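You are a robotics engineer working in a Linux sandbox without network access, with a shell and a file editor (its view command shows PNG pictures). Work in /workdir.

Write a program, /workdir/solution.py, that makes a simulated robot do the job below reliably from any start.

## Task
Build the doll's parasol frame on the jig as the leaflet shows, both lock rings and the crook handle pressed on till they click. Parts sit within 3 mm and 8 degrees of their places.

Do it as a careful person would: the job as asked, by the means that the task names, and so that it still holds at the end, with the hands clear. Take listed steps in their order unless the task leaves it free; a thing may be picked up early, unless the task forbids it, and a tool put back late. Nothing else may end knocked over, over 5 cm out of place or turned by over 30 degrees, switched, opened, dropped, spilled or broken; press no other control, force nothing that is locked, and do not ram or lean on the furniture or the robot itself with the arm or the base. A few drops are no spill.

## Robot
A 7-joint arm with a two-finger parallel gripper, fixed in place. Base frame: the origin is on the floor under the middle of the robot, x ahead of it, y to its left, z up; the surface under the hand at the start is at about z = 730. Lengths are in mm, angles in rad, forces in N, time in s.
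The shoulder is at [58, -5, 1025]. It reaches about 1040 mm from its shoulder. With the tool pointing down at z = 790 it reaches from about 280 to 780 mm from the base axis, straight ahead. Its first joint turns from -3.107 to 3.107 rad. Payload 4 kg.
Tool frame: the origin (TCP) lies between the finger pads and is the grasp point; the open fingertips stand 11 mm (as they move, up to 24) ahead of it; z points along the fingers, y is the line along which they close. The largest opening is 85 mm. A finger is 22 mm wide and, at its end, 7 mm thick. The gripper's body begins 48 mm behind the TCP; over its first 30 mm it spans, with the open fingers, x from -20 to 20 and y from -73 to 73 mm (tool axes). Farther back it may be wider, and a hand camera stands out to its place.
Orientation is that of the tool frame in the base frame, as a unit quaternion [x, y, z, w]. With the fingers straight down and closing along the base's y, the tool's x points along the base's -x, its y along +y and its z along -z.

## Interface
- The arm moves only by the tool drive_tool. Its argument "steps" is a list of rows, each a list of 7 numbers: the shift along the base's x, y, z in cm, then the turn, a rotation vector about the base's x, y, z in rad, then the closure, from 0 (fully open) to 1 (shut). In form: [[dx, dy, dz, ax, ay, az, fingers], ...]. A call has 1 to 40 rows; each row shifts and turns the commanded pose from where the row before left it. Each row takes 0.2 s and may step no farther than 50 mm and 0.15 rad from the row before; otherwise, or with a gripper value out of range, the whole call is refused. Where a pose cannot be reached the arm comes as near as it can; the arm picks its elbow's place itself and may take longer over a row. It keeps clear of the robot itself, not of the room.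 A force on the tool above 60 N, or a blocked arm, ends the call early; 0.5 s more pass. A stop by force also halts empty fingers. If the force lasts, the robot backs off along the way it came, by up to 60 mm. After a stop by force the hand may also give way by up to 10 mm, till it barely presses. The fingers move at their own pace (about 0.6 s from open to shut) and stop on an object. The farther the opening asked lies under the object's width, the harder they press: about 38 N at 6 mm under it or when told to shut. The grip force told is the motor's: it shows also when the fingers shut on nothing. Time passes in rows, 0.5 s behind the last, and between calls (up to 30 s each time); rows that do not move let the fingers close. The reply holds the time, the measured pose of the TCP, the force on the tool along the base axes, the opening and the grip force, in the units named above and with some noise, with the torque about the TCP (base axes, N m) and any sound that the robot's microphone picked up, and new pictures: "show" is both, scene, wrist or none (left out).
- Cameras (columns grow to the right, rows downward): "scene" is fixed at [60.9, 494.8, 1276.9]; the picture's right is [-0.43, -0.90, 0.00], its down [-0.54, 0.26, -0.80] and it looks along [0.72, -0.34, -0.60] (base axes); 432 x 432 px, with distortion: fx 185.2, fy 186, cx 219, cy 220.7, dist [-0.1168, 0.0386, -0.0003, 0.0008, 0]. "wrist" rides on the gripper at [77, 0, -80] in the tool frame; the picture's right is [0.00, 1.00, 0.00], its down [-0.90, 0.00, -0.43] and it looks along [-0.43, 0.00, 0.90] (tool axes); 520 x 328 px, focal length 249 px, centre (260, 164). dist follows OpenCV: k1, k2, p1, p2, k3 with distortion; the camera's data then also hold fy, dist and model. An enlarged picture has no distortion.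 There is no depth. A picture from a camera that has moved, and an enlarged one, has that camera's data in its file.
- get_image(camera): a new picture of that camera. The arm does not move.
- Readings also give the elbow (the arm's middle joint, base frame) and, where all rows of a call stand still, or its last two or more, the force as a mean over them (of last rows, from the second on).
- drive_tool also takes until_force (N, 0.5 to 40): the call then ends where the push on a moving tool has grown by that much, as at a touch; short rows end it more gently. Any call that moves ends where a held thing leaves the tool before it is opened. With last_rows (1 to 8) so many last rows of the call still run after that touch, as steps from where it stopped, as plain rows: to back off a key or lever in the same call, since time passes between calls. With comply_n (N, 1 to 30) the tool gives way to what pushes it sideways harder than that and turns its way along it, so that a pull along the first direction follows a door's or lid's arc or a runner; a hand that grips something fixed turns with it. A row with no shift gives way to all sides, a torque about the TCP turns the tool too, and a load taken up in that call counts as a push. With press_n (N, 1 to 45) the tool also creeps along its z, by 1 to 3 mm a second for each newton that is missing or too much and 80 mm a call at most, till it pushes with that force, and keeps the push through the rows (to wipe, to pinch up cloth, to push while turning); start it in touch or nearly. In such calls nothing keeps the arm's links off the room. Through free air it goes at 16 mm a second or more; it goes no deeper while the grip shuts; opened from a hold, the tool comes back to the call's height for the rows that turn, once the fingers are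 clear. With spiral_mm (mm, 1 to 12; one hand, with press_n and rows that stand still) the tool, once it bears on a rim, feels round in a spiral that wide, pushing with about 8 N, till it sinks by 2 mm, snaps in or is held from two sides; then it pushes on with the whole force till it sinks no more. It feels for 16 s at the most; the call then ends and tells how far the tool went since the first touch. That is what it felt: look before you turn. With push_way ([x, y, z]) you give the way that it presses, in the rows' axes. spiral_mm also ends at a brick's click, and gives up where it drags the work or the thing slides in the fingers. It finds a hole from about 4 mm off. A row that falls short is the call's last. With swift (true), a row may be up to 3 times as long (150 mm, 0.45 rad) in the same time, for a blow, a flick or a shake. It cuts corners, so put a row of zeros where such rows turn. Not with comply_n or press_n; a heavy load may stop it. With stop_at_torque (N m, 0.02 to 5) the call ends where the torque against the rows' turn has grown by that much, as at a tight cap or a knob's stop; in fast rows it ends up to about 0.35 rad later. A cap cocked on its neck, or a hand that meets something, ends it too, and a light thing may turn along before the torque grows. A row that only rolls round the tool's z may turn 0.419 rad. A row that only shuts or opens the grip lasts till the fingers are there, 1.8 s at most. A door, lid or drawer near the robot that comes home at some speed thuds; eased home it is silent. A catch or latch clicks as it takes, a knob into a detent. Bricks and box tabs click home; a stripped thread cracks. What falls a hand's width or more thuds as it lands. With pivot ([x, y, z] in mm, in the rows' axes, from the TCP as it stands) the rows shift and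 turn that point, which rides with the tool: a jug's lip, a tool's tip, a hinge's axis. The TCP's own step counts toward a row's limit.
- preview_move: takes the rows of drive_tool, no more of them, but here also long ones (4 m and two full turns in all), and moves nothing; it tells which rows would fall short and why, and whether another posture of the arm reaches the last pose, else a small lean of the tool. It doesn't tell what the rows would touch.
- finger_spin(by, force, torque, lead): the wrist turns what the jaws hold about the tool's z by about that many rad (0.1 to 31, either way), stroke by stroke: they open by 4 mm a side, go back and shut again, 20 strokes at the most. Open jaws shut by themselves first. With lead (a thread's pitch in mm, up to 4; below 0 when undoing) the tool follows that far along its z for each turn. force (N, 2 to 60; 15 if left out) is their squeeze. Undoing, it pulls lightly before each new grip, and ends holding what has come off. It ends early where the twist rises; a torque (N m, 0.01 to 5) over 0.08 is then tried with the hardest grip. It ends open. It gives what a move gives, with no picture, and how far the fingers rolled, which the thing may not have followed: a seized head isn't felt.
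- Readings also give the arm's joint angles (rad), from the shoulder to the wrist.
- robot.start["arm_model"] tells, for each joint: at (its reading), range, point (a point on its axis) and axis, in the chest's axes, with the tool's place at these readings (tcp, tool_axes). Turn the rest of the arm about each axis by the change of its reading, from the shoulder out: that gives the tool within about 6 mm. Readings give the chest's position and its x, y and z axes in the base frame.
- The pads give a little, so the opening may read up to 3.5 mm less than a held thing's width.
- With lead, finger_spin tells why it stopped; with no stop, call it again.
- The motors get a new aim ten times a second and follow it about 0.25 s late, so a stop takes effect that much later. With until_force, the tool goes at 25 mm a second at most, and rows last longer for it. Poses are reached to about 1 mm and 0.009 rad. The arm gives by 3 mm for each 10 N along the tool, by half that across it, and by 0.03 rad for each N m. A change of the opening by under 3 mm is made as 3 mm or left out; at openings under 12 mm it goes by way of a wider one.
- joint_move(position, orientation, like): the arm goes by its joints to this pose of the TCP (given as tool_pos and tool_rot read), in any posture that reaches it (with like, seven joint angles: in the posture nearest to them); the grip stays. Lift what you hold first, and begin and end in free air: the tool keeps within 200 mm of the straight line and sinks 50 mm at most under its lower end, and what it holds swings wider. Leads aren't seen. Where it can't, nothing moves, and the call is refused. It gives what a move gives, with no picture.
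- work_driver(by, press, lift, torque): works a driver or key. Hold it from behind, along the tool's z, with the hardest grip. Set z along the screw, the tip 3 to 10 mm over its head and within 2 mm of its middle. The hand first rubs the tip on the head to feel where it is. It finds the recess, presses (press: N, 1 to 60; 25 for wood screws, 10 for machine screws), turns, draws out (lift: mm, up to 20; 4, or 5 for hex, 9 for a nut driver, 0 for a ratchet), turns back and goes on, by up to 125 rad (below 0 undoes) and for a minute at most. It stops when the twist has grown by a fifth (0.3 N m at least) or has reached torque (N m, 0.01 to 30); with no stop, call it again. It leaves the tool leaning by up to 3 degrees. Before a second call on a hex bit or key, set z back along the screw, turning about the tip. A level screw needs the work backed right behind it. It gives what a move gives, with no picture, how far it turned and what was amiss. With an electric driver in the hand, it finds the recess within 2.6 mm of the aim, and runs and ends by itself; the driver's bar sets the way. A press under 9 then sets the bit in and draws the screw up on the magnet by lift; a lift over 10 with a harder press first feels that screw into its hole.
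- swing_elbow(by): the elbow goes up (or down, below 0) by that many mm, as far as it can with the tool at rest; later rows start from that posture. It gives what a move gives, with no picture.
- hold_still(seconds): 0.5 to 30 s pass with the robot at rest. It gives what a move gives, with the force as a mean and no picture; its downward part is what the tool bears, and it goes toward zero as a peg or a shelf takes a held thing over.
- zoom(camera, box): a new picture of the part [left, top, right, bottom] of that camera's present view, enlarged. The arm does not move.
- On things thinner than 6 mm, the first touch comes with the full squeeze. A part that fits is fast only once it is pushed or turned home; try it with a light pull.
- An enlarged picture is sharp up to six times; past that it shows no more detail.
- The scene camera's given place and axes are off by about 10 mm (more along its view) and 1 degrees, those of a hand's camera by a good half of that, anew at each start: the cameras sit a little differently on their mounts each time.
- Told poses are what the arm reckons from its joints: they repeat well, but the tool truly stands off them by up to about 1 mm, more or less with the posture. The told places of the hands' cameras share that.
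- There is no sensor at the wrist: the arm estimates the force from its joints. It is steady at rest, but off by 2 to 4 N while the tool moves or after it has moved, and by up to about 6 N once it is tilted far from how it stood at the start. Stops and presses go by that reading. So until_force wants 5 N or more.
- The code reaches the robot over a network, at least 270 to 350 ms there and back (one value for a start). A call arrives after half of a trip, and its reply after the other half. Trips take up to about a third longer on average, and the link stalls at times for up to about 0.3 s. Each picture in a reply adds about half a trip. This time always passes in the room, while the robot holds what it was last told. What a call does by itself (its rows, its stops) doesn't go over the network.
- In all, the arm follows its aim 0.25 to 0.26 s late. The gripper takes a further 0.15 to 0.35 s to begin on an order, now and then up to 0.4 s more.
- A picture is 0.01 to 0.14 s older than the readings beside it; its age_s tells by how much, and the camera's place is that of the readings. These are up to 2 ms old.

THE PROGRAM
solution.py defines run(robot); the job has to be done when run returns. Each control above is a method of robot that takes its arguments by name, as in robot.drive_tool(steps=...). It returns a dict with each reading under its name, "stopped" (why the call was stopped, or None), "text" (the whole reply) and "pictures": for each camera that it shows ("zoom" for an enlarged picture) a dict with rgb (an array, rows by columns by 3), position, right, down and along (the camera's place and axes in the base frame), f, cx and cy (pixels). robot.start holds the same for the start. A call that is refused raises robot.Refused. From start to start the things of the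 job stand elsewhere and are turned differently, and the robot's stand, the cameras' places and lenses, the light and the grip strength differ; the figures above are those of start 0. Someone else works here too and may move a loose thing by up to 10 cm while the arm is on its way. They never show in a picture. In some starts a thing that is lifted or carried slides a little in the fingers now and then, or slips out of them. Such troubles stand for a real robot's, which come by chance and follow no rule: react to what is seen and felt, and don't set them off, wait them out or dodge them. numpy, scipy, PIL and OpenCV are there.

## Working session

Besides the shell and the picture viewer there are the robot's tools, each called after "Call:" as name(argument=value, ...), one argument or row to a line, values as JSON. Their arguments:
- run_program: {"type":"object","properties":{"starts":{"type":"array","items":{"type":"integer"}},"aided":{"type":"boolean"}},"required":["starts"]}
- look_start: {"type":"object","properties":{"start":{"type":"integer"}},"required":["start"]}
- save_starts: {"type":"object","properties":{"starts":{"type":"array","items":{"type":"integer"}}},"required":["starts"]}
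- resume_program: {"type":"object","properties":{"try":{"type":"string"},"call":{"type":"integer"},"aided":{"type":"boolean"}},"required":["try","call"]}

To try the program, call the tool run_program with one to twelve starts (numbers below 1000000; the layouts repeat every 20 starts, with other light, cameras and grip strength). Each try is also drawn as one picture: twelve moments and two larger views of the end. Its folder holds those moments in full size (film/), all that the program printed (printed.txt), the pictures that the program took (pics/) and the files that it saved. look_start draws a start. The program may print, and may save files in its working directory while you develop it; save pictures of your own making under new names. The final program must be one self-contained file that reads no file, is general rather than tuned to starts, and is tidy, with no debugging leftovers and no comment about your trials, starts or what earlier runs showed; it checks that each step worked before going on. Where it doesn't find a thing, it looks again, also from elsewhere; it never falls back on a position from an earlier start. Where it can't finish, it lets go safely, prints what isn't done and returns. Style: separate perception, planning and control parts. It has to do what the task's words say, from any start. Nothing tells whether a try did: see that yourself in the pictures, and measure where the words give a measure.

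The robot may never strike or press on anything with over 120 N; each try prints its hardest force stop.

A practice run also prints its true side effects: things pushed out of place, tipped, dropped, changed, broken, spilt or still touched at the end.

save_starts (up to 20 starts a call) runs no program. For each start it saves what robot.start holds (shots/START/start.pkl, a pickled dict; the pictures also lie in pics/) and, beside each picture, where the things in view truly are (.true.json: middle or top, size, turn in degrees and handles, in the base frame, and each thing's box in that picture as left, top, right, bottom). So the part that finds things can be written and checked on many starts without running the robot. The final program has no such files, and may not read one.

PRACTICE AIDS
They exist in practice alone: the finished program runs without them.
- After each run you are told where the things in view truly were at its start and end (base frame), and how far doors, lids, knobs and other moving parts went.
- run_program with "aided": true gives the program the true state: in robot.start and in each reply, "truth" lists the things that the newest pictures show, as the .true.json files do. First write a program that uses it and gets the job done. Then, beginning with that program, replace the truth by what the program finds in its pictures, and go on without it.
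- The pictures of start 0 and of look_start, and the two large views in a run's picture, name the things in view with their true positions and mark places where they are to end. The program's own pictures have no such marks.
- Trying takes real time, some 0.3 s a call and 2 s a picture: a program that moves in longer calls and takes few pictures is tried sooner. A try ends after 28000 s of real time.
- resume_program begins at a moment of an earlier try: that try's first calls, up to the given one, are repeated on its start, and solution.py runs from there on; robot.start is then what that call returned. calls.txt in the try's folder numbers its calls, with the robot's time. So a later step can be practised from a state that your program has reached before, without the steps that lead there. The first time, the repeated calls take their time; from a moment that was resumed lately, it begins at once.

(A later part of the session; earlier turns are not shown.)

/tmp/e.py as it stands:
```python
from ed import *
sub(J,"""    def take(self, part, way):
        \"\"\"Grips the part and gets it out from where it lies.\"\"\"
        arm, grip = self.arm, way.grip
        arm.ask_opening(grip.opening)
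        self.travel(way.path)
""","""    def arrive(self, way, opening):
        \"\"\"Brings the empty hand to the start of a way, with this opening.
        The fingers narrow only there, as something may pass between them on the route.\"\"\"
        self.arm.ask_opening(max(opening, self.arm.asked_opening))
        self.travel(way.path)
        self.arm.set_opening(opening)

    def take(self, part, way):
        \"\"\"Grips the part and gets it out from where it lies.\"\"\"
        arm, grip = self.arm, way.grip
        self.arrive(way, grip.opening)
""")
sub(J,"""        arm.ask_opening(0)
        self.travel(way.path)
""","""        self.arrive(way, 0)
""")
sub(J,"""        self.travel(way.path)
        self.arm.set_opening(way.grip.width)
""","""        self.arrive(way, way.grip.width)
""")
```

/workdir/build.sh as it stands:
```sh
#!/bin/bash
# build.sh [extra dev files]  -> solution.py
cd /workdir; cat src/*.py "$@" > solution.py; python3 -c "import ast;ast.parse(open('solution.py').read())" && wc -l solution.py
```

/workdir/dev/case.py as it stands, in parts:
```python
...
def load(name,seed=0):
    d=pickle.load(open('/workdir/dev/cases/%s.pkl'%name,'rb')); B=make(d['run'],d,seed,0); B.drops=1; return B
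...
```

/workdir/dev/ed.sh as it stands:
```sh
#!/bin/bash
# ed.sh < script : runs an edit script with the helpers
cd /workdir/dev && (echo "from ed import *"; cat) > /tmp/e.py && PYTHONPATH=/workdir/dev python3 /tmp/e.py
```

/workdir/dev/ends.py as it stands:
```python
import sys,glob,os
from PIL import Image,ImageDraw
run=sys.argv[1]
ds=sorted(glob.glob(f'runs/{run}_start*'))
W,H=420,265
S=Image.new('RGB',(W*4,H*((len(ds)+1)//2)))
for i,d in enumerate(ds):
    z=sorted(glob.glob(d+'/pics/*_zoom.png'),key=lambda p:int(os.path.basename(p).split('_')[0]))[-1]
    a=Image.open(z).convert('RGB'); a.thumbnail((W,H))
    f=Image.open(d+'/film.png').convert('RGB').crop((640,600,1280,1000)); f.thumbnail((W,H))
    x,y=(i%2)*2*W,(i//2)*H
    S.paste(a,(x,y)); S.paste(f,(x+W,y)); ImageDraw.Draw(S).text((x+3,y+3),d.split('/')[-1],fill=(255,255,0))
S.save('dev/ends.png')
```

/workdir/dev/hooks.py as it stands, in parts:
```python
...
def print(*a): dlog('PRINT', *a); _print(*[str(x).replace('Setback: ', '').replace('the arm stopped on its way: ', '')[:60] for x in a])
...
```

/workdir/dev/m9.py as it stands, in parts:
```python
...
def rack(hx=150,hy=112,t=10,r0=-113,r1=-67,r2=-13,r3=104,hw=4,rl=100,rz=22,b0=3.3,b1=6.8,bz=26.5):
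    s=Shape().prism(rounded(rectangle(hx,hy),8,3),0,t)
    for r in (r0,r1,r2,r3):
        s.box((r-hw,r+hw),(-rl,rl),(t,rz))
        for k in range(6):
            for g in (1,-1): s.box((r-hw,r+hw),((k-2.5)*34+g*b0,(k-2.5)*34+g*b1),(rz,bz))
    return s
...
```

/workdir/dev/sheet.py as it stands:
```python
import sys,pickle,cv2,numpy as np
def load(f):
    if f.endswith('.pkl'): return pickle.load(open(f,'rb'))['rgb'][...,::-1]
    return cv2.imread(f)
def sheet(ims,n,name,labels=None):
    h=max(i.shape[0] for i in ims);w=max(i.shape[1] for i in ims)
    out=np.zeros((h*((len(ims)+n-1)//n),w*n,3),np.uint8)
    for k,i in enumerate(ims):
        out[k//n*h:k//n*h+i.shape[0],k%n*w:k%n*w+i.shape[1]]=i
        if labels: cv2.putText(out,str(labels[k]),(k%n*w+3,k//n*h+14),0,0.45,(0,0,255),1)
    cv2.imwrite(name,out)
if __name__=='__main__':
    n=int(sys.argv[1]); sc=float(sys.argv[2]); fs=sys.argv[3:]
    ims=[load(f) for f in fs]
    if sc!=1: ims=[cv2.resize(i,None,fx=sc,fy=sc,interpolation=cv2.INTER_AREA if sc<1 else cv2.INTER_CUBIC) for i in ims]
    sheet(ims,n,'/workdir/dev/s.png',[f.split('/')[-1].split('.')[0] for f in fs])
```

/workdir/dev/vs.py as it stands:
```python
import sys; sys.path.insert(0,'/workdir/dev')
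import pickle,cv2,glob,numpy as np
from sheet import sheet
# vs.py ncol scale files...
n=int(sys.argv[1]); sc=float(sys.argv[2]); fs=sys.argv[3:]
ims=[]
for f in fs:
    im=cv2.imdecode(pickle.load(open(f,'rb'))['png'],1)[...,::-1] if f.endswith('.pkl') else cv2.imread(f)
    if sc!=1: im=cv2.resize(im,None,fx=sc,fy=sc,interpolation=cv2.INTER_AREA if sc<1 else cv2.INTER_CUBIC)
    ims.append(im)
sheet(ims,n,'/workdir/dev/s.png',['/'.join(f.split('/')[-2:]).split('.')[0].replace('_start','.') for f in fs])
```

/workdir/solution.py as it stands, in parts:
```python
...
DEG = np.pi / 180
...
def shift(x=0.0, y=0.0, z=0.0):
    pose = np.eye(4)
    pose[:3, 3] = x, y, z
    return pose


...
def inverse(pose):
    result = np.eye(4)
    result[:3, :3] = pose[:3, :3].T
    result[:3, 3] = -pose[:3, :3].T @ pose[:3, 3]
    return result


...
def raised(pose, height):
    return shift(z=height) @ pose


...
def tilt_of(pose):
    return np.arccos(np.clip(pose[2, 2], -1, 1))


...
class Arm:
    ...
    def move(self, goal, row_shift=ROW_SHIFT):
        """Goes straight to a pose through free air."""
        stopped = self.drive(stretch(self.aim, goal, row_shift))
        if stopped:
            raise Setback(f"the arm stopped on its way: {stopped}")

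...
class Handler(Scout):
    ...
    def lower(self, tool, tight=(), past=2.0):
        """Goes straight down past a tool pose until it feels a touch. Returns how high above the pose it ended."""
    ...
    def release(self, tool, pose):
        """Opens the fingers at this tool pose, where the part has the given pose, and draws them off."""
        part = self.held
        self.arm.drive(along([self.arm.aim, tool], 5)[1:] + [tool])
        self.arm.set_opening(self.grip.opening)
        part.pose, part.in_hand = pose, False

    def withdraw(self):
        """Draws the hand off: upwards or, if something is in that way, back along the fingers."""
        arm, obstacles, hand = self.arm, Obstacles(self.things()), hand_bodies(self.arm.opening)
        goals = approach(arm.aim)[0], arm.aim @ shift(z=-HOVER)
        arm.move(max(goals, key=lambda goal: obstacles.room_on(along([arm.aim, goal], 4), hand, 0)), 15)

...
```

Call:
run_program(
  starts=[265,266,267,268,269,270,271],
)

```text
start 265: the program ran to its end; ended at 832 s after 367 calls; force stops 0; side effects: none; picture: runs/063_start265/film.png
truly, at the start (base frame, mm): short black notch middle [457.0, -82.0, 754.0], turned -89.0 degrees; yellow stop sleeve middle [597.0, -80.0, 753.0], turned -89.0 degrees; tall green runner middle [394.0, -216.0, 752.0], turned 57.0 degrees; gold tip cup middle [624.0, -271.0, 736.0], turned 33.0 degrees; red collar middle [667.0, -79.0, 751.0], turned -89.0 degrees; long bamboo rib middle [573.0, 589.0, 760.0], turned 13.0 degrees; red stretcher middle [437.0, 558.0, 755.0], turned 13.0 degrees; long bamboo rib middle [580.0, 556.0, 760.0], turned 13.0 degrees; red stretcher middle [445.0, 525.0, 755.0], turned 13.0 degrees; long bamboo rib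 middle [588.0, 523.0, 760.0], turned 13.0 degrees; red stretcher middle [453.0, 491.0, 755.0], turned 13.0 degrees; long bamboo rib middle [596.0, 490.0, 760.0], turned 13.0 degrees; red stretcher middle [461.0, 458.0, 755.0], turned 13.0 degrees; long bamboo rib middle [603.0, 457.0, 760.0], turned 13.0 degrees; red stretcher middle [468.0, 425.0, 755.0], turned 13.0 degrees; long bamboo rib middle [611.0, 424.0, 760.0], turned 13.0 degrees
truly, at the end (base frame, mm): short black notch middle [552.0, 170.0, 776.0], turned -90.0 degrees; tall green runner middle [552.0, 170.0, 832.0], turned 91.0 degrees; gold tip cup middle [552.0, 170.0, 896.0], turned 80.0 degrees; red collar middle [552.0, 171.0, 908.0], turned -44.0 degrees; long bamboo rib middle [476.0, 126.0, 778.0], turned -150.0 degrees; red stretcher middle [508.0, 145.0, 801.0], turned -150.0 degrees; long bamboo rib middle [474.0, 215.0, 778.0], turned 150.0 degrees; red stretcher middle [508.0, 195.0, 801.0], turned 150.0 degrees; long bamboo rib middle [552.0, 259.0, 778.0], turned 90.0 degrees; red stretcher middle [552.0, 221.0, 801.0], turned 90.0 degrees; long bamboo rib middle [628.0, 215.0, 778.0], turned 30.0 degrees; red stretcher middle [596.0, 196.0, 801.0], turned 30.0 degrees; long bamboo rib middle [630.0, 126.0, 778.0], turned -30.0 degrees; red stretcher middle [596.0, 145.0, 801.0], turned -30.0 degrees; long bamboo rib middle [552.0, 81.0, 778.0], turned -90.0 degrees; white lock ring middle [552.0, 170.0, 783.0], turned -74.0 degrees
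The frame is built.

start 266: the program ran to its end; ended at 917 s after 403 calls; force stops 0; side effects: none; picture: runs/063_start266/film.png
truly, at the start (base frame, mm): short black notch middle [767.0, -220.0, 748.0], turned 69.0 degrees; yellow stop sleeve middle [632.0, -123.0, 753.0], turned -90.0 degrees; tall green runner middle [429.0, -195.0, 758.0], turned -100.0 degrees; gold tip cup middle [483.0, -307.0, 736.0], turned -116.0 degrees; red collar middle [702.0, -123.0, 751.0], turned -90.0 degrees; long bamboo rib middle [661.0, 525.0, 760.0], turned -12.0 degrees; long bamboo rib middle [654.0, 492.0, 760.0], turned -12.0 degrees; long bamboo rib middle [647.0, 459.0, 760.0], turned -12.0 degrees; long bamboo rib middle [640.0, 425.0, 760.0], turned -12.0 degrees; long bamboo rib middle [633.0, 392.0, 760.0], turned -12.0 degrees; red stretcher middle [497.0, 420.0, 755.0], turned -12.0 degrees; long bamboo rib middle [626.0, 359.0, 760.0], turned -12.0 degrees; red stretcher middle [490.0, 387.0, 755.0], turned -12.0 degrees; white lock ring middle [562.0, -123.0, 752.0], turned -90.0 degrees; white lock ring middle [562.0, -207.0, 752.0], turned -90.0 degrees; crook handle middle [702.0, -215.0, 774.0], turned -90.0 degrees
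truly, at the end (base frame, mm): short black notch middle [602.0, 120.0, 776.0], turned 150.0 degrees; tall green runner middle [602.0, 120.0, 832.0], turned 150.0 degrees; gold tip cup middle [602.0, 121.0, 896.0], turned -66.0 degrees; red collar middle [602.0, 120.0, 908.0], turned -44.0 degrees; long bamboo rib middle [524.0, 76.0, 778.0], turned -150.0 degrees; red stretcher middle [558.0, 96.0, 801.0], turned -150.0 degrees; long bamboo rib middle [525.0, 164.0, 778.0], turned 150.0 degrees; red stretcher middle [558.0, 145.0, 801.0], turned 150.0 degrees; long bamboo rib middle [602.0, 207.0, 778.0], turned 90.0 degrees; red stretcher middle [602.0, 171.0, 801.0], turned 90.0 degrees; long bamboo rib middle [678.0, 165.0, 778.0], turned 30.0 degrees; red stretcher middle [646.0, 146.0, 801.0], turned 30.0 degrees; long bamboo rib middle [679.0, 76.0, 778.0], turned -30.0 degrees; red stretcher middle [646.0, 95.0, 801.0], turned -30.0 degrees; long bamboo rib middle [602.0, 32.0, 778.0], turned -90.0 degrees; white lock ring middle [602.0, 120.0, 783.0], turned -75.0 degrees
Setback: the arm stopped on its way: stopped in row 6: the held thing left the tool; the commanded pose is now the measured one
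The frame is built.

start 267: the program ran to its end; ended at 1050 s after 392 calls; force stops 0; side effects: none; picture: runs/063_start267/film.png
truly, at the start (base frame, mm): short black notch middle [515.0, 98.0, 750.0], turned 95.0 degrees; yellow stop sleeve middle [597.0, 275.0, 753.0], turned -37.0 degrees; tall green runner middle [575.0, 47.0, 759.0], turned 136.0 degrees; gold tip cup middle [725.0, 215.0, 743.0], turned -117.0 degrees; red collar middle [639.0, 331.0, 751.0], turned -37.0 degrees; long bamboo rib middle [164.0, 744.0, 760.0], turned 45.0 degrees; red stretcher middle [67.0, 645.0, 755.0], turned 45.0 degrees; long bamboo rib middle [188.0, 720.0, 760.0], turned 45.0 degrees; red stretcher middle [91.0, 621.0, 755.0], turned 45.0 degrees; long bamboo rib middle [213.0, 696.0, 760.0], turned 45.0 degrees; red stretcher middle [115.0, 598.0, 755.0], turned 45.0 degrees; long bamboo rib middle [237.0, 673.0, 760.0], turned 45.0 degrees; red stretcher middle [140.0, 574.0, 755.0], turned 45.0 degrees; long bamboo rib middle [261.0, 649.0, 760.0], turned 45.0 degrees; red stretcher middle [164.0, 550.0, 755.0], turned 45.0 degrees; long bamboo rib middle [285.0, 625.0, 760.0], turned 45.0 degrees
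truly, at the end (base frame, mm): short black notch middle [412.0, 440.0, 776.0], turned -165.0 degrees; tall green runner middle [412.0, 440.0, 832.0], turned -105.0 degrees; gold tip cup middle [411.0, 440.0, 896.0], turned -79.0 degrees; red collar middle [412.0, 440.0, 908.0], turned -119.0 degrees; long bamboo rib middle [388.0, 355.0, 778.0], turned -105.0 degrees; red stretcher middle [399.0, 391.0, 801.0], turned -105.0 degrees; long bamboo rib middle [326.0, 417.0, 778.0], turned -165.0 degrees; red stretcher middle [363.0, 427.0, 801.0], turned -165.0 degrees; long bamboo rib middle [349.0, 503.0, 778.0], turned 135.0 degrees; red stretcher middle [376.0, 475.0, 801.0], turned 135.0 degrees; long bamboo rib middle [435.0, 526.0, 778.0], turned 75.0 degrees; red stretcher middle [425.0, 489.0, 801.0], turned 75.0 degrees; long bamboo rib middle [497.0, 463.0, 778.0], turned 15.0 degrees; red stretcher middle [461.0, 454.0, 801.0], turned 15.0 degrees; white lock ring middle [412.0, 440.0, 783.0], turned -28.0 degrees; white lock ring middle [412.0, 440.0, 829.0], turned 0.0 degrees
The frame is built.

start 268: the program ran to its end; ended at 818 s after 365 calls; force stops 0; side effects: none; picture: runs/063_start268/film.png
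truly, at the start (base frame, mm): short black notch middle [391.0, -94.0, 749.0], turned 14.0 degrees; yellow stop sleeve middle [589.0, -75.0, 753.0], turned -89.0 degrees; tall green runner middle [395.0, -172.0, 759.0], turned -174.0 degrees; gold tip cup middle [467.0, -249.0, 736.0], turned -139.0 degrees; red collar middle [659.0, -74.0, 751.0], turned -89.0 degrees; long bamboo rib middle [585.0, 566.0, 760.0], turned 4.0 degrees; red stretcher middle [447.0, 558.0, 755.0], turned 4.0 degrees; long bamboo rib middle [587.0, 533.0, 760.0], turned 4.0 degrees; red stretcher middle [449.0, 524.0, 755.0], turned 4.0 degrees; long bamboo rib middle [589.0, 499.0, 760.0], turned 4.0 degrees; red stretcher middle [451.0, 490.0, 755.0], turned 4.0 degrees; long bamboo rib middle [592.0, 465.0, 760.0], turned 4.0 degrees; red stretcher middle [453.0, 456.0, 755.0], turned 4.0 degrees; long bamboo rib middle [594.0, 431.0, 760.0], turned 4.0 degrees; red stretcher middle [455.0, 422.0, 755.0], turned 4.0 degrees; long bamboo rib middle [596.0, 397.0, 760.0], turned 4.0 degrees
truly, at the end (base frame, mm): short black notch middle [552.0, 170.0, 776.0], turned 90.0 degrees; tall green runner middle [552.0, 170.0, 832.0], turned 90.0 degrees; gold tip cup middle [552.0, 170.0, 896.0], turned -98.0 degrees; red collar middle [552.0, 171.0, 908.0], turned -61.0 degrees; long bamboo rib middle [475.0, 126.0, 778.0], turned -150.0 degrees; red stretcher middle [507.0, 145.0, 801.0], turned -150.0 degrees; long bamboo rib middle [475.0, 214.0, 778.0], turned 150.0 degrees; red stretcher middle [509.0, 195.0, 801.0], turned 151.0 degrees; long bamboo rib middle [551.0, 259.0, 778.0], turned 90.0 degrees; red stretcher middle [552.0, 221.0, 801.0], turned 90.0 degrees; long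 bamboo rib middle [629.0, 215.0, 778.0], turned 30.0 degrees; red stretcher middle [596.0, 195.0, 801.0], turned 30.0 degrees; long bamboo rib middle [630.0, 126.0, 778.0], turned -30.0 degrees; red stretcher middle [596.0, 145.0, 801.0], turned -30.0 degrees; long bamboo rib middle [552.0, 81.0, 778.0], turned -90.0 degrees; white lock ring middle [552.0, 170.0, 783.0], turned -75.0 degrees
The frame is built.

start 269: the program ran to its end; ended at 1051 s after 452 calls; force stops 0; side effects: none; picture: runs/063_start269/film.png
truly, at the start (base frame, mm): short black notch middle [442.0, -73.0, 754.0], turned -90.0 degrees; yellow stop sleeve middle [582.0, -73.0, 753.0], turned -90.0 degrees; tall green runner middle [442.0, -236.0, 752.0], turned 33.0 degrees; gold tip cup middle [373.0, -148.0, 736.0], turned 105.0 degrees; red collar middle [652.0, -73.0, 751.0], turned -90.0 degrees; long bamboo rib middle [598.0, 589.0, 760.0], turned 3.0 degrees; long bamboo rib middle [600.0, 555.0, 760.0], turned 3.0 degrees; long bamboo rib middle [601.0, 521.0, 760.0], turned 3.0 degrees; long bamboo rib middle [603.0, 487.0, 760.0], turned 3.0 degrees; long bamboo rib middle [604.0, 453.0, 760.0], turned 3.0 degrees; long bamboo rib middle [606.0, 419.0, 760.0], turned 3.0 degrees; white lock ring middle [512.0, -73.0, 752.0], turned -90.0 degrees; white lock ring middle [512.0, -157.0, 752.0], turned -90.0 degrees; crook handle middle [652.0, -165.0, 774.0], turned -90.0 degrees; hub board middle [547.0, -115.0, 743.0], turned -90.0 degrees; blue frame jig middle [552.0, 170.0, 830.0], turned -90.0 degrees
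truly, at the end (base frame, mm): tall green runner middle [552.0, 170.0, 832.0], turned 90.0 degrees; gold tip cup middle [552.0, 171.0, 896.0], turned 155.0 degrees; red collar middle [552.0, 171.0, 908.0], turned -75.0 degrees; long bamboo rib middle [476.0, 126.0, 778.0], turned -150.0 degrees; red stretcher middle [508.0, 145.0, 801.0], turned -149.0 degrees; long bamboo rib middle [475.0, 215.0, 778.0], turned 150.0 degrees; red stretcher middle [507.0, 196.0, 801.0], turned 151.0 degrees; long bamboo rib middle [551.0, 257.0, 778.0], turned 90.0 degrees; red stretcher middle [552.0, 221.0, 801.0], turned 90.0 degrees; long bamboo rib middle [628.0, 215.0, 778.0], turned 30.0 degrees; red stretcher middle [596.0, 195.0, 801.0], turned 30.0 degrees; long bamboo rib middle [630.0, 126.0, 778.0], turned -30.0 degrees; red stretcher middle [596.0, 145.0, 801.0], turned -30.0 degrees; long bamboo rib middle [552.0, 82.0, 778.0], turned -90.0 degrees; white lock ring middle [552.0, 171.0, 783.0], turned -74.0 degrees; white lock ring middle [552.0, 170.0, 829.0], turned -75.0 degrees
Setback: the rib doesn't sit in the fingers as it should
Setback: the rib doesn't sit in the fingers as it should
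The frame is built.

start 270: the program ran to its end; ended at 1012 s after 435 calls; force stops 0; side effects: none; picture: runs/063_start270/film.png
truly, at the start (base frame, mm): short black notch middle [442.0, -73.0, 754.0], turned -90.0 degrees; yellow stop sleeve middle [582.0, -73.0, 753.0], turned -90.0 degrees; tall green runner middle [533.0, -241.0, 752.0], turned -85.0 degrees; red collar middle [652.0, -73.0, 751.0], turned -90.0 degrees; long bamboo rib middle [601.0, 573.0, 760.0], turned -7.0 degrees; long bamboo rib middle [597.0, 540.0, 760.0], turned -7.0 degrees; long bamboo rib middle [593.0, 506.0, 760.0], turned -7.0 degrees; long bamboo rib middle [590.0, 472.0, 760.0], turned -7.0 degrees; red stretcher middle [452.0, 488.0, 755.0], turned -7.0 degrees; long bamboo rib middle [586.0, 438.0, 760.0], turned -7.0 degrees; red stretcher middle [448.0, 454.0, 755.0], turned -7.0 degrees; long bamboo rib middle [582.0, 405.0, 760.0], turned -7.0 degrees; red stretcher middle [444.0, 420.0, 755.0], turned -7.0 degrees; white lock ring middle [512.0, -73.0, 752.0], turned -90.0 degrees; white lock ring middle [512.0, -157.0, 752.0], turned -90.0 degrees; crook handle middle [652.0, -165.0, 774.0], turned -90.0 degrees
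truly, at the end (base frame, mm): short black notch middle [552.0, 170.0, 776.0], turned -93.0 degrees; tall green runner middle [553.0, 170.0, 832.0], turned -30.0 degrees; gold tip cup middle [553.0, 171.0, 896.0], turned -146.0 degrees; red collar middle [552.0, 171.0, 908.0], turned -45.0 degrees; long bamboo rib middle [475.0, 126.0, 778.0], turned -149.0 degrees; red stretcher middle [509.0, 145.0, 801.0], turned -150.0 degrees; long bamboo rib middle [476.0, 215.0, 778.0], turned 150.0 degrees; red stretcher middle [509.0, 195.0, 801.0], turned 149.0 degrees; long bamboo rib middle [552.0, 259.0, 778.0], turned 91.0 degrees; red stretcher middle [552.0, 221.0, 801.0], turned 90.0 degrees; long bamboo rib middle [629.0, 215.0, 778.0], turned 31.0 degrees; red stretcher middle [596.0, 196.0, 801.0], turned 30.0 degrees; long bamboo rib middle [629.0, 126.0, 778.0], turned -29.0 degrees; red stretcher middle [596.0, 145.0, 801.0], turned -30.0 degrees; long bamboo rib middle [552.0, 81.0, 778.0], turned -90.0 degrees; red stretcher middle [552.0, 120.0, 801.0], turned -90.0 degrees
The frame is built.

start 271: the program ran to its end; ended at 943 s after 408 calls; force stops 0; side effects: none; picture: runs/063_start271/film.png
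truly, at the start (base frame, mm): short black notch middle [454.0, 74.0, 742.0], turned -135.0 degrees; yellow stop sleeve middle [499.0, 325.0, 753.0], turned -45.0 degrees; tall green runner middle [575.0, 176.0, 752.0], turned -115.0 degrees; gold tip cup middle [598.0, 247.0, 748.0], turned -150.0 degrees; red collar middle [548.0, 374.0, 751.0], turned -45.0 degrees; long bamboo rib middle [74.0, 822.0, 760.0], turned 37.0 degrees; long bamboo rib middle [94.0, 795.0, 760.0], turned 37.0 degrees; long bamboo rib middle [114.0, 768.0, 760.0], turned 37.0 degrees; long bamboo rib middle [135.0, 740.0, 760.0], turned 37.0 degrees; red stretcher middle [24.0, 657.0, 755.0], turned 37.0 degrees; long bamboo rib middle [155.0, 713.0, 760.0], turned 37.0 degrees; red stretcher middle [44.0, 630.0, 755.0], turned 37.0 degrees; long bamboo rib middle [175.0, 686.0, 760.0], turned 37.0 degrees; red stretcher middle [64.0, 603.0, 755.0], turned 37.0 degrees; white lock ring middle [449.0, 275.0, 752.0], turned -45.0 degrees; white lock ring middle [508.0, 216.0, 752.0], turned -45.0 degrees
truly, at the end (base frame, mm): tall green runner middle [305.0, 475.0, 832.0], turned -45.0 degrees; gold tip cup middle [305.0, 475.0, 896.0], turned -88.0 degrees; red collar middle [305.0, 475.0, 908.0], turned -31.0 degrees; long bamboo rib middle [283.0, 390.0, 778.0], turned -105.0 degrees; red stretcher middle [292.0, 426.0, 801.0], turned -105.0 degrees; long bamboo rib middle [220.0, 452.0, 778.0], turned -165.0 degrees; red stretcher middle [257.0, 462.0, 801.0], turned -165.0 degrees; long bamboo rib middle [243.0, 538.0, 778.0], turned 135.0 degrees; red stretcher middle [270.0, 511.0, 801.0], turned 135.0 degrees; long bamboo rib middle [329.0, 561.0, 778.0], turned 75.0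 degrees; red stretcher middle [319.0, 524.0, 801.0], turned 75.0 degrees; long bamboo rib middle [392.0, 499.0, 778.0], turned 15.0 degrees; red stretcher middle [354.0, 488.0, 801.0], turned 15.0 degrees; long bamboo rib middle [368.0, 412.0, 778.0], turned -45.0 degrees; white lock ring middle [305.0, 475.0, 783.0], turned -15.0 degrees; white lock ring middle [305.0, 475.0, 829.0], turned -30.0 degrees
The frame is built.
```

```bash
cd /workdir; python3 dev/ends.py 063; python3 - <<'E'
from PIL import Image
im=Image.open('/workdir/dev/ends.png'); im.resize((im.width*3//4,im.height*3//4)).save('/workdir/dev/s.png')
E
head -c 600 runs/063_start269/calls.txt; wc -l runs/063_start269/calls.txt
```

```text
1 2.1 s swing_elbow
2 6.8 s drive_tool
3 7.1 s get_image
4 9.5 s drive_tool
5 9.8 s get_image
6 12.2 s drive_tool
7 12.5 s get_image
8 14.9 s drive_tool
9 15.2 s get_image
10 17.7 s drive_tool
11 18.0 s get_image
12 20.5 s drive_tool
13 20.8 s get_image
14 23.2 s drive_tool
15 23.5 s get_image
16 36.0 s drive_tool
17 36.3 s get_image
18 39.0 s drive_tool
19 39.3 s zoom
20 43.2 s drive_tool
21 43.5 s get_image
22 47.0 s drive_tool
23 47.3 s get_image
24 52.3 s drive_tool
25 52.6 s zoom
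26 57.3 s drive_tool
27 57.6 s zoom
28 65.3 s drive_tool
29 65.7 s zoom
30 69.6 s drive_tool
31 69.9 s zoom
32452 runs/063_start269/calls.txt
```

View /workdir/dev/s.png

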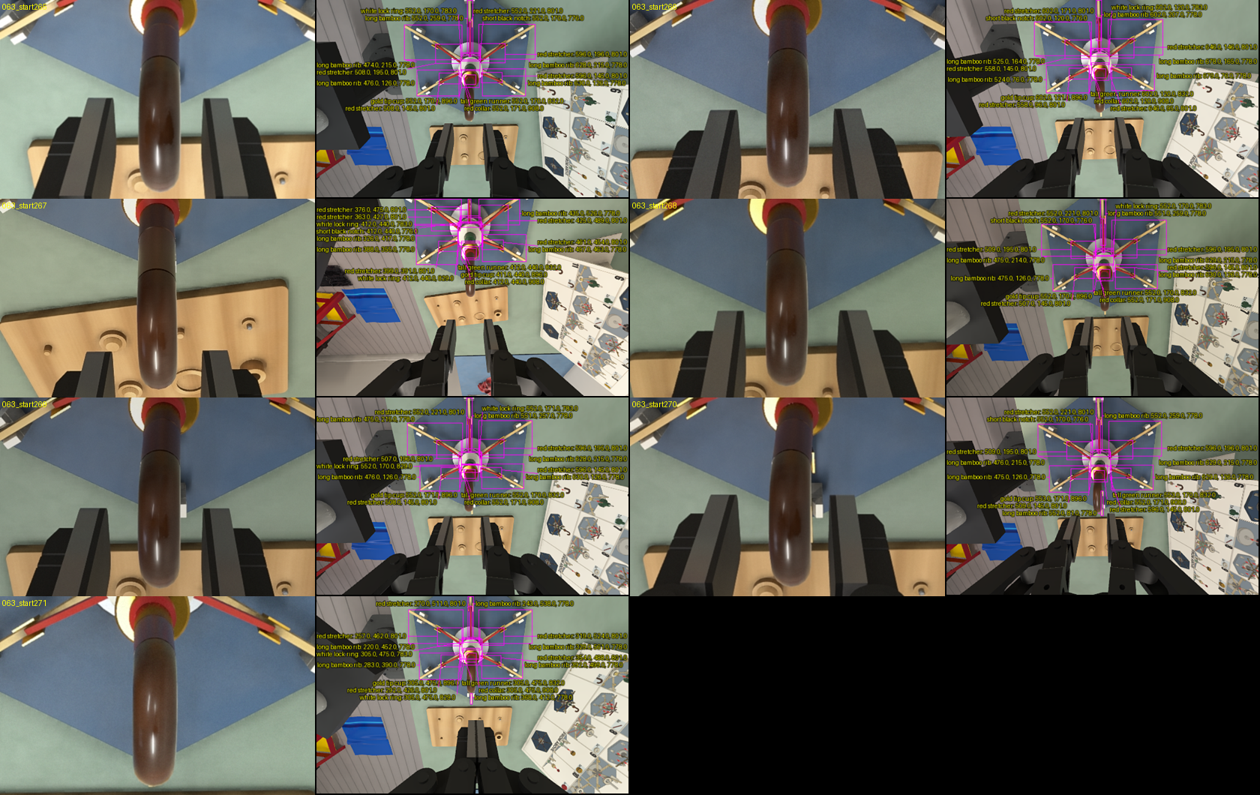

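```bash
cd /workdir && ./build.sh dev/hooks.py
```

```text
3014 solution.py
```

Call:
run_program(
  starts=[269],
  aided=true,
)

```text
start 269: the program ran to its end; ended at 1019 s after 436 calls; force stops 0; side effects: none; picture: runs/064_start269/film.png
truly, at the start (base frame, mm): short black notch middle [442.0, -73.0, 754.0], turned -90.0 degrees; yellow stop sleeve middle [582.0, -73.0, 753.0], turned -90.0 degrees; tall green runner middle [442.0, -236.0, 752.0], turned 33.0 degrees; gold tip cup middle [373.0, -148.0, 736.0], turned 105.0 degrees; red collar middle [652.0, -73.0, 751.0], turned -90.0 degrees; long bamboo rib middle [598.0, 589.0, 760.0], turned 3.0 degrees; long bamboo rib middle [600.0, 555.0, 760.0], turned 3.0 degrees; long bamboo rib middle [601.0, 521.0, 760.0], turned 3.0 degrees; long bamboo rib middle [603.0, 487.0, 760.0], turned 3.0 degrees; long bamboo rib middle [604.0, 453.0, 760.0], turned 3.0 degrees; long bamboo rib middle [606.0, 419.0, 760.0], turned 3.0 degrees; white lock ring middle [512.0, -73.0, 752.0], turned -90.0 degrees; white lock ring middle [512.0, -157.0, 752.0], turned -90.0 degrees; crook handle middle [652.0, -165.0, 774.0], turned -90.0 degrees; hub board middle [547.0, -115.0, 743.0], turned -90.0 degrees; blue frame jig middle [552.0, 170.0, 830.0], turned -90.0 degrees
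truly, at the end (base frame, mm): short black notch middle [552.0, 171.0, 776.0], turned -90.0 degrees; tall green runner middle [552.0, 170.0, 832.0], turned 90.0 degrees; gold tip cup middle [552.0, 171.0, 896.0], turned 135.0 degrees; red collar middle [552.0, 170.0, 908.0], turned -45.0 degrees; long bamboo rib middle [475.0, 127.0, 778.0], turned -150.0 degrees; red stretcher middle [508.0, 146.0, 801.0], turned -150.0 degrees; long bamboo rib middle [476.0, 215.0, 778.0], turned 150.0 degrees; red stretcher middle [509.0, 196.0, 801.0], turned 150.0 degrees; long bamboo rib middle [552.0, 258.0, 778.0], turned 90.0 degrees; red stretcher middle [552.0, 221.0, 801.0], turned 91.0 degrees; long bamboo rib middle [629.0, 215.0, 778.0], turned 30.0 degrees; red stretcher middle [596.0, 195.0, 801.0], turned 30.0 degrees; long bamboo rib middle [629.0, 126.0, 778.0], turned -30.0 degrees; red stretcher middle [596.0, 145.0, 801.0], turned -29.0 degrees; long bamboo rib middle [552.0, 81.0, 778.0], turned -90.0 degrees; white lock ring middle [552.0, 171.0, 783.0], turned -75.0 degrees
the rib doesn't sit in the fingers as it should
stopped in row 10: the held thing left the tool; the command
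The frame is built.
```

```bash
cd /workdir && ./build.sh; R=$(ls -d runs/06[4-9]_start269 | tail -1); for N in $(grep -n "PRINT Setback" $R/log.txt | cut -d: -f1); do sed -n $((N-14)),$((N))p $R/log.txt | grep -v "joints\|^!!" | cut -c1-150; echo; done; grep -A8 ">> take rib" $R/log.txt | grep "drive_tool1 " | sed 's/.* w //' | tr '\n' ' '
```

```text
2887 solution.py
>> take rib at [604. 420. 760.] up [0. 0. 1.] w 5.0 at [52.  0. 17.] z [-0.07 -0.   -1.  ] cost 0.0 waycost 0.6
  #152 350.1s swing_elbow {'by': 300} pos [567.2 418.6 817.2] F [-0.8 -0.7 -0.7] w 16.8  out of reach, approached as far as the arm can: row 1
  #153 352.4s drive_tool7 up-0  pos [583.8 419.2 811.5] F [-2.7  1.4  1. ] w 16.8  
  #154 353.4s drive_tool1 up0  pos [583.7 419.3 811.2] F [-2.6  1.5  1.2] w 16.8  
  pic43 #155 zoom 1.4 view-aim [ 0.32 -0.23  0.14] q [ 0.62  1.15 -0.14  0.68  0.09  1.37 -0.65]
fit32 take rib True d [ 1.02 -2.32  0.    0.08  0.08 -0.04] | 0.78 0.79 0.77 0.77 0.78
  #156 355.4s drive_tool2 up-0  pos [584.6 416.7 809.7] F [-1.   0.9  0.5] w 16.8  
  #157 358.0s drive_tool9 up-5 {'until_force': 8.0} pos [584.5 417.  772.8] F [-3.   1.4  0. ] w 16.8  
  #158 359.4s drive_tool1 up0  pos [584.1 417.6 773.2] F [-2.9  3.  -0.3] w 9.2  
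  #159 360.8s drive_tool1 up0  pos [585.  416.9 773.2] F [-2.4  0.8 -1.1] w 17.7  
  #160 362.6s drive_tool5 up38  pos [585.1 416.5 811.9] F [-1.5  0.3 -2.6] w 17.7  
>> forget rib [605. 418. 760.]
PRINT Setback: the rib doesn't sit in the fingers as it should

fit45 polish rib FOUND mid [604.62 421.77 759.26] up [-0.   -0.91  0.41] moved 0 cpu 6.2 | 1.03/0.75 rival 0.98/154 0.98/154
>> advance ========== 6 rib
>> take rib at [605. 422. 759.] up [-0.   -0.91  0.41] w 7.7 at [145. -23.   0.] z [-0.14  0.99 -0.  ] cost 3.2 waycost 3.6
  #175 418.8s drive_tool32 up0  pos [678.3 396.2 814.1] F [-3.  -1.2 -0.6] w 17.7  
  #176 420.3s drive_tool1 up0  pos [678.5 396.3 814.1] F [-2.9 -1.1 -0.6] w 14.8  
  pic50 #177 zoom 2.3 view-aim [0.79 0.13 0.22] q [ 0.34  1.34 -0.36  0.35 -0.09  1.45 -0.34]
fit46 take rib True d [ 1.02 -0.37 -0.78 -0.1  -0.06 -0.18] | 1.17 1.16 1.17 0.92 0.90
  #178 422.5s drive_tool2 up-1  pos [678.7 395.  812.8] F [-1.9 -1.1  0. ] w 14.8  
  #179 425.1s drive_tool9 up-4 {'until_force': 8.0} pos [678.2 410.5 778.5] F [-1.  -2.2  0.5] w 14.8  
  #180 426.5s drive_tool1 up0  pos [678.1 411.3 780.3] F [-0.2  1.3  1. ] w 7.7  
  #181 428.5s drive_tool6 up38  pos [678.5 410.6 817.2] F [-1.6 -0.3 -1.6] w 7.7  
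>> set_down 
  #182 431.8s drive_tool37 up44  pos [681.5 302.  861.1] F [-2.  -0.9 -1.4] w 0.0 stopped in row 10: the held thing left the tool heard: thud
PRINT Setback: the arm stopped on its way: stopped in row 10: the held thing left the tool; the commanded pose is now the measured one

16.8   4.8   16.8   4.8   16.8   4.8   16.8   4.8   16.8   4.8   16.8   16.8   14.8   7.7   16.8   4.8   
```

```bash
cd /workdir && R=runs/064_start269; N=$(grep -n "PRINT Setback" $R/log.txt | head -1 | cut -d: -f1); sed -n $((N-38)),$((N-15))p $R/log.txt | grep -v "joints\|^!!" | cut -c1-150; grep "fit.* measure\|best measure" $R/log.txt | cut -c1-130; python3 - <<'E'
import pickle
for n in (41,42,43):
    d=pickle.load(open(f'runs/064_start269/v{n:03d}.pkl','rb'))
    print(n,[(t['centre'],t['yaw'],t['tilt']) for t in d['truth'] if ('bamboo' in t['name'] or 'rack' in t['name']) and 'centre' in t and t['centre'][1]>380])
print([ (s[0],s[1][:3,3].round(1)) for s in d['state'] if 'rack' in s[0]])
E
cd $R; python3 ../../dev/vs.py 3 0.75 f030_*.jpg f031_*.jpg f032_*.jpg
```

```text
>> take rib at [597. 590. 760.] up [0. 0. 1.] w 5.0 at [35.  0. 19.] z [ 0.53 -0.   -0.85] cost 0.0 waycost 0.9
  #137 319.2s swing_elbow {'by': 300} pos [460.2 224.  836.2] F [-0.6  0.4 -1.3] w 16.8  out of reach, approached as far as the arm can: row 1
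  #138 324.8s drive_tool21 up-0  pos [559.5 588.7 812.5] F [-1.6  0.5 -1.6] w 16.8  
  #139 325.8s drive_tool1 up0  pos [559.9 588.3 812.6] F [-1.1  0.1 -1.5] w 16.8  
  pic41 #140 zoom 1.5 view-aim [ 0.56 -0.45 -0.03] q [ 1.4   1.35  1.24  0.86 -0.85  1.01 -0.67]
fit30 take rib True d [-0.25  0.16 -0.42  0.12 -0.07  0.16] | 1.19 1.05 1.20 1.04 1.11
  #141 327.8s drive_tool2 up-0  pos [559.  589.  812.6] F [-0.7  0.2 -1.6] w 16.8  
  #142 330.4s drive_tool9 up-5 {'until_force': 8.0} pos [558.4 588.6 774.4] F [-0.5  0.4 -1. ] w 16.8  
  #143 331.9s drive_tool1 up0  pos [558.5 588.7 774.7] F [-0.6  0.6 -0.9] w 5.3  
  #144 333.9s drive_tool6 up38  pos [558.9 589.1 812.8] F [-0.6  1.  -2.7] w 4.8  
>> set_down 
  #145 336.7s drive_tool9 up-1  pos [566.7 418.8 800.3] F [ 0.6 -0.2  0. ] w 4.8  
  pic42 #146 zoom 1.2 view-aim [0.29 0.02 0.49] q [ 1.42  1.12  1.06  1.54 -0.97  0.57 -0.13]
  best follow_in_hand rib 0.86 d [ 0.46 -0.33 -3.56  0.15  0.33  0.23] | 0.85 0.86 0.86 0.85 0.85
fit31 sight rib 0.84 d [ 0.13 -0.4  -0.44  0.25  0.19  0.22] jig 0.77 d [-1.23  0.13 -0.44  0.    0.    0.  ]
    in hand off grip [ 0.13 -0.4  -0.44  0.25  0.19  0.22]
  #147 338.8s drive_tool2 up0  pos [566.7 418.9 799.8] F [0.1 0.  0.2] w 4.8  
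  #148 341.5s drive_tool10 up-5 {'until_force': 8.0} pos [566.4 418.8 779.4] F [-0.5 -0.2  0.8] w 4.8 stopped in row 10: the force on the tool changed
<< lower ended 4.1 False
>> release at [532. 417. 756.] up [0. 0. 1.] tool z [ 0.53  0.02 -0.85]
  #149 342.7s drive_tool2 up0  pos [566.5 418.8 779.4] F [-0.2 -0.2  0.4] w 4.8  
  #150 344.1s drive_tool1 up0  pos [566.7 418.7 779.5] F [0.9 0.3 0.6] w 16.8  
  #151 346.0s drive_tool5 up38  pos [566.4 418.7 817.2] F [-0.5  0.  -1.6] w 16.8  
fit3 measure body 0.80 d [ 2.87 -8.92  0.    0.    0.    0.17]
  best measure body 0.73 d [ -2.1   -0.63   0.     0.     0.   179.83] | 0.39 0.73
fit4 measure body 0.79 d [ 3.33 10.26  0.    0.    0.    0.33]
  best measure body 0.77 d [ 0.04 -2.6   0.    0.    0.   -0.26] | 0.77 0.46
41 [([598.0, 589.0, 760.0], 3.0, 0)]
42 [([605.0, 418.0, 785.0], 3.0, 1)]
43 [([604.0, 423.0, 759.0], 3.0, 61)]
[('rack', array([553. , 502.8, 730. ]))]
```

View /workdir/dev/s.png

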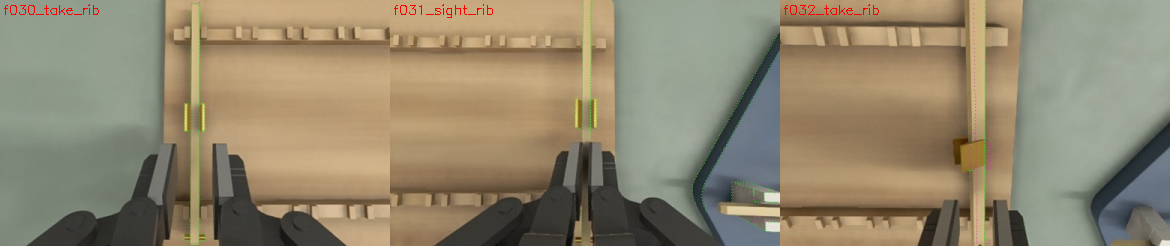

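```bash
cd /workdir && for r in runs/0{58,59,60,61,62}_start*; do awk '/>> set_down/{f=1} f&&/<< lower ended/{printf "%s ", $4; f=0}' $r/log.txt; done; echo; dev/ed.sh <<'E'
sub(J,"""        tool = way.pose @ inverse(part.pose)
        self.release(raised(tool, max(self.lower(tool), 0)), way.pose)
        self.withdraw()
        if min(tilt_of(way.pose @ twin) for twin in part.kind.twins) > 5 * DEG:
""","""        for aside in (0, 1.3, -1.3):  # A rod may come down on a wall of its lane in the rack.
            if aside:
                self.arm.move(raised(self.arm.aim, 6), 10)
            tool = way.pose @ shift(y=aside) @ inverse(part.pose)
            above = self.lower(tool)
            if above < SEATED:
                break
        self.release(raised(tool, max(above, 0)), way.pose)
        self.withdraw()
        if above >= SEATED or min(tilt_of(way.pose @ twin) for twin in part.kind.twins) > 5 * DEG:
""")
sub(J,"""SEATED, NEARLY_SEATED = 2.5, 4.5
""","")
sub(J,"""REST_HEIGHT = 25.0
""","""REST_HEIGHT = 25.0
SEATED, NEARLY_SEATED = 2.5, 4.5
""")
E
awk 'length>120' src/*.py; ./build.sh dev/hooks.py; cp -r src dev/src_065
```

```text
0.2 -0.5 -0.3 -1.1 -0.7 1.0 0.7 -0.0 0.4 0.2 -0.0 -0.2 -0.7 -0.7 -0.6 -0.3 -0.6 -0.2 1.1 0.2 0.8 3.8 -1.5 -0.8 -0.9 -1.2 -1.7 0.4 -0.2 0.6 -1.7 0.1 -0.3 0.0 1.3 -1.9 -2.1 0.2 -0.2 1.9 
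3020 solution.py
```

```bash
cd /workdir && cat build.sh && diff -r src dev/src_065 && echo same && diff -r dev/src_063 dev/src_065; cat dev/hooks.py | head -80
```

```text
#!/bin/bash
# build.sh [extra dev files]  -> solution.py
cd /workdir; cat src/*.py "$@" > solution.py; python3 -c "import ast;ast.parse(open('solution.py').read())" && wc -l solution.py
same
diff -r dev/src_063/60_job.py dev/src_065/60_job.py
9a10
> SEATED, NEARLY_SEATED = 2.5, 4.5
145,146c146,153
<         tool = way.pose @ inverse(part.pose)
<         self.release(raised(tool, max(self.lower(tool), 0)), way.pose)
---
>         for aside in (0, 1.3, -1.3):  # A rod may come down on a wall of its lane in the rack.
>             if aside:
>                 self.arm.move(raised(self.arm.aim, 6), 10)
>             tool = way.pose @ shift(y=aside) @ inverse(part.pose)
>             above = self.lower(tool)
>             if above < SEATED:
>                 break
>         self.release(raised(tool, max(above, 0)), way.pose)
148c155
<         if min(tilt_of(way.pose @ twin) for twin in part.kind.twins) > 5 * DEG:
---
>         if above >= SEATED or min(tilt_of(way.pose @ twin) for twin in part.kind.twins) > 5 * DEG:
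191d197
< SEATED, NEARLY_SEATED = 2.5, 4.5


# ---------------- dev hooks ----------------
import pickle, time, sys
np.set_printoptions(precision=2, suppress=True, linewidth=200)
_log = open('log.txt', 'a', buffering=1)
def dlog(*a): _log.write(' '.join(map(str, a)) + '\n')
def D6(a, b): return twist_between(a, b) * [1, 1, 1, 57.3, 57.3, 57.3]
class Spy:
    def __init__(s, robot): s._r = robot; s.n = 0; s.t = 0; s.truth = None
    def __getattr__(s, name):
        f = getattr(s._r, name)
        if name in ('start', 'Refused'): return f
        def g(**kw):
            try: r = f(**kw); s.n += 1
            except s._r.Refused as e:
                dlog('  REFUSED', name, e, np.array(kw.get('like', []))); raise
            s.truth = r.get('truth')
            if 'tool_pos' in r:
                known = ('time', 'tool_pos', 'tool_rot', 'force', 'moment', 'width', 'gripper_force', 'joint angles', 'elbow', 'chest', 'stopped in')
                extra = [l for l in r['text'].split('\n') if l and not l.startswith(known) and not l.startswith(('truth', 'joints allow', 'mean force'))]
                st = kw.get('steps'); s.t = r['time']
                top = ' up%.0f' % (10 * np.cumsum(np.array(st)[:, 2]).max()) if st else ''
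                dlog('  #%d %.1fs %s%s%s %s pos %s F %s w %.1f %s %s' % (s.n, r['time'], name, len(st) if st else '', top, {k: v for k, v in kw.items() if k not in ('steps', 'position', 'orientation', 'like')} or '', np.array(r['tool_pos']), np.array(r['force']), r['width'], (r['stopped'] or '').split(';')[0], ' | '.join(extra)[:200]))
                if name != 'drive_tool' or 'out of reach' in r['text']: dlog('      joints', np.array(r['joint angles']), 'like', np.array(kw.get('like', [])), 'mast %.0f' % mast_distance(np.array([r['elbow']]))[0])
            return r
        return g
_fit = fit; _nfit = [0]
def _name(b):
    if getattr(b, 'kind', None): return b.kind.name.replace(' ', '')
    return {id(f.shape): f.name.replace(' ', '') for f in [*FIXTURES, *KIT]}.get(id(b.shape), 'body')
def _draw(v, bodies, others):
    im = (255 * (v.rgb[..., ::-1] / 255.) ** 0.75).astype(np.uint8).copy()
    for b in bodies:
        pts, px, n = v.edge_samples(b, [*bodies, *others], 4)
        if not len(pts): continue
        w, s = v.steps(px, n, 3); ok = (s * np.exp(-0.5 * w ** 2)).max(1) > 0.3
        for p, o in zip(np.round(px).astype(int), ok): im[p[1], p[0]] = (0, 255, 0) if o else (255, 0, 255)
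    return im
def _save(views, bodies, others, caller):
    for k, v in enumerate(views):
        cv2.imwrite('f%03d%s_%s_%s.jpg' % (_nfit[0], 'abcdefghijklmnop'[k] if len(views) > 1 else '', caller, _name(bodies[0])), _draw(v, bodies, [o for o in others if o not in bodies]), [1, 92])
def fit(views, bodies, others=(), *a, **kw):
    caller = sys._getframe(1).f_code.co_name
    before = [b.pose for b in bodies]; out = _fit(views, bodies, others, *a, **kw)
    if caller in ('best_fit', 'judge', 'follow_in_hand'): return out
    _nfit[0] += 1
    dlog('fit%d %s' % (_nfit[0], caller), *['%s %.2f d %s' % (_name(b), b.score, D6(p, b.pose)) for b, p in zip(bodies, before)])
    if caller == 'sight': dlog('    in hand off grip', D6(inverse(BUILDER[0].grip.pose), bodies[0].pose))
    if kw.get('lens_slack') is not None: dlog('  lens', D6(np.eye(4), views[0].lens.pose), 'told', D6(NOMINAL_MOUNT, views[0].lens.told))
    _save(views, bodies, others, caller)
    return out
_judge = judge; _trials = []
def judge(part, views, others, reach):
    caller = sys._getframe(1).f_code.co_name; before = part.pose
    w = _judge(part, views, others, reach)
    if caller in ('best_guess', 'follow_up'): _trials.append((w, part)); return w
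    if caller == 'shows': caller = sys._getframe(2).f_code.co_name
    _nfit[0] += 1
    dlog('fit%d %s %s worth %.2f edge %.2f d %s' % (_nfit[0], caller, _name(part), w, part.score, D6(before, part.pose)))
    if caller != 'review' or w < 0.7: _save(views, [part], others, caller)
    return w
_locate = locate
def locate(kind, views, place, others):
    _trials.clear(); t = time.process_time(); p = _locate(kind, views, place, others); _nfit[0] += 1
    _trials.sort(key=lambda t: -t[0]); b = p or _trials[0][1]
    dlog('fit%d locate %s %s mid %s up %s cpu %.1f |' % (_nfit[0], kind.name, 'FOUND' if p else 'none', b.middle, b.pose[2, :3], time.process_time() - t), *['%.2f/%.2f/%.0f%s' % (w, t.score, apart(kind, t.pose, b.pose), '*' * (t is p)) for w, t in _trials[:6]])
    _save(views, [b], others, 'locate')
    return p
_follow_up = follow_up
def follow_up(part, view, others):
    _trials.clear(); before = part.pose; ok = _follow_up(part, view, others); _nfit[0] += 1
    dlog('fit%d take %s %s d %s |' % (_nfit[0], _name(part), ok, D6(before, part.pose)), *['%.2f' % w for w, t in _trials])
    _save([view], [part], others, 'take')
    return ok
_polish = polish
def polish(part, views, others):
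    _trials.clear(); t = time.process_time(); p = _polish(part, views, others); _nfit[0] += 1
    _trials.sort(key=lambda t: -t[0]); b = p or _trials[0][1]
    dlog('fit%d polish %s %s mid %s up %s moved %.0f cpu %.1f |' % (_nfit[0], part.kind.name, 'FOUND' if p else 'none', b.middle, b.pose[2, :3], apart(b.kind, b.pose, part.pose), time.process_time() - t), *['%.2f/%.2f' % (w, t.score) for w, t in _trials[:1]], 'rival', *['%.2f/%.0f' % (w, apart(b.kind, t.pose, b.pose)) for w, t in _trials if apart(b.kind, t.pose, b.pose) > 3][:2])
```

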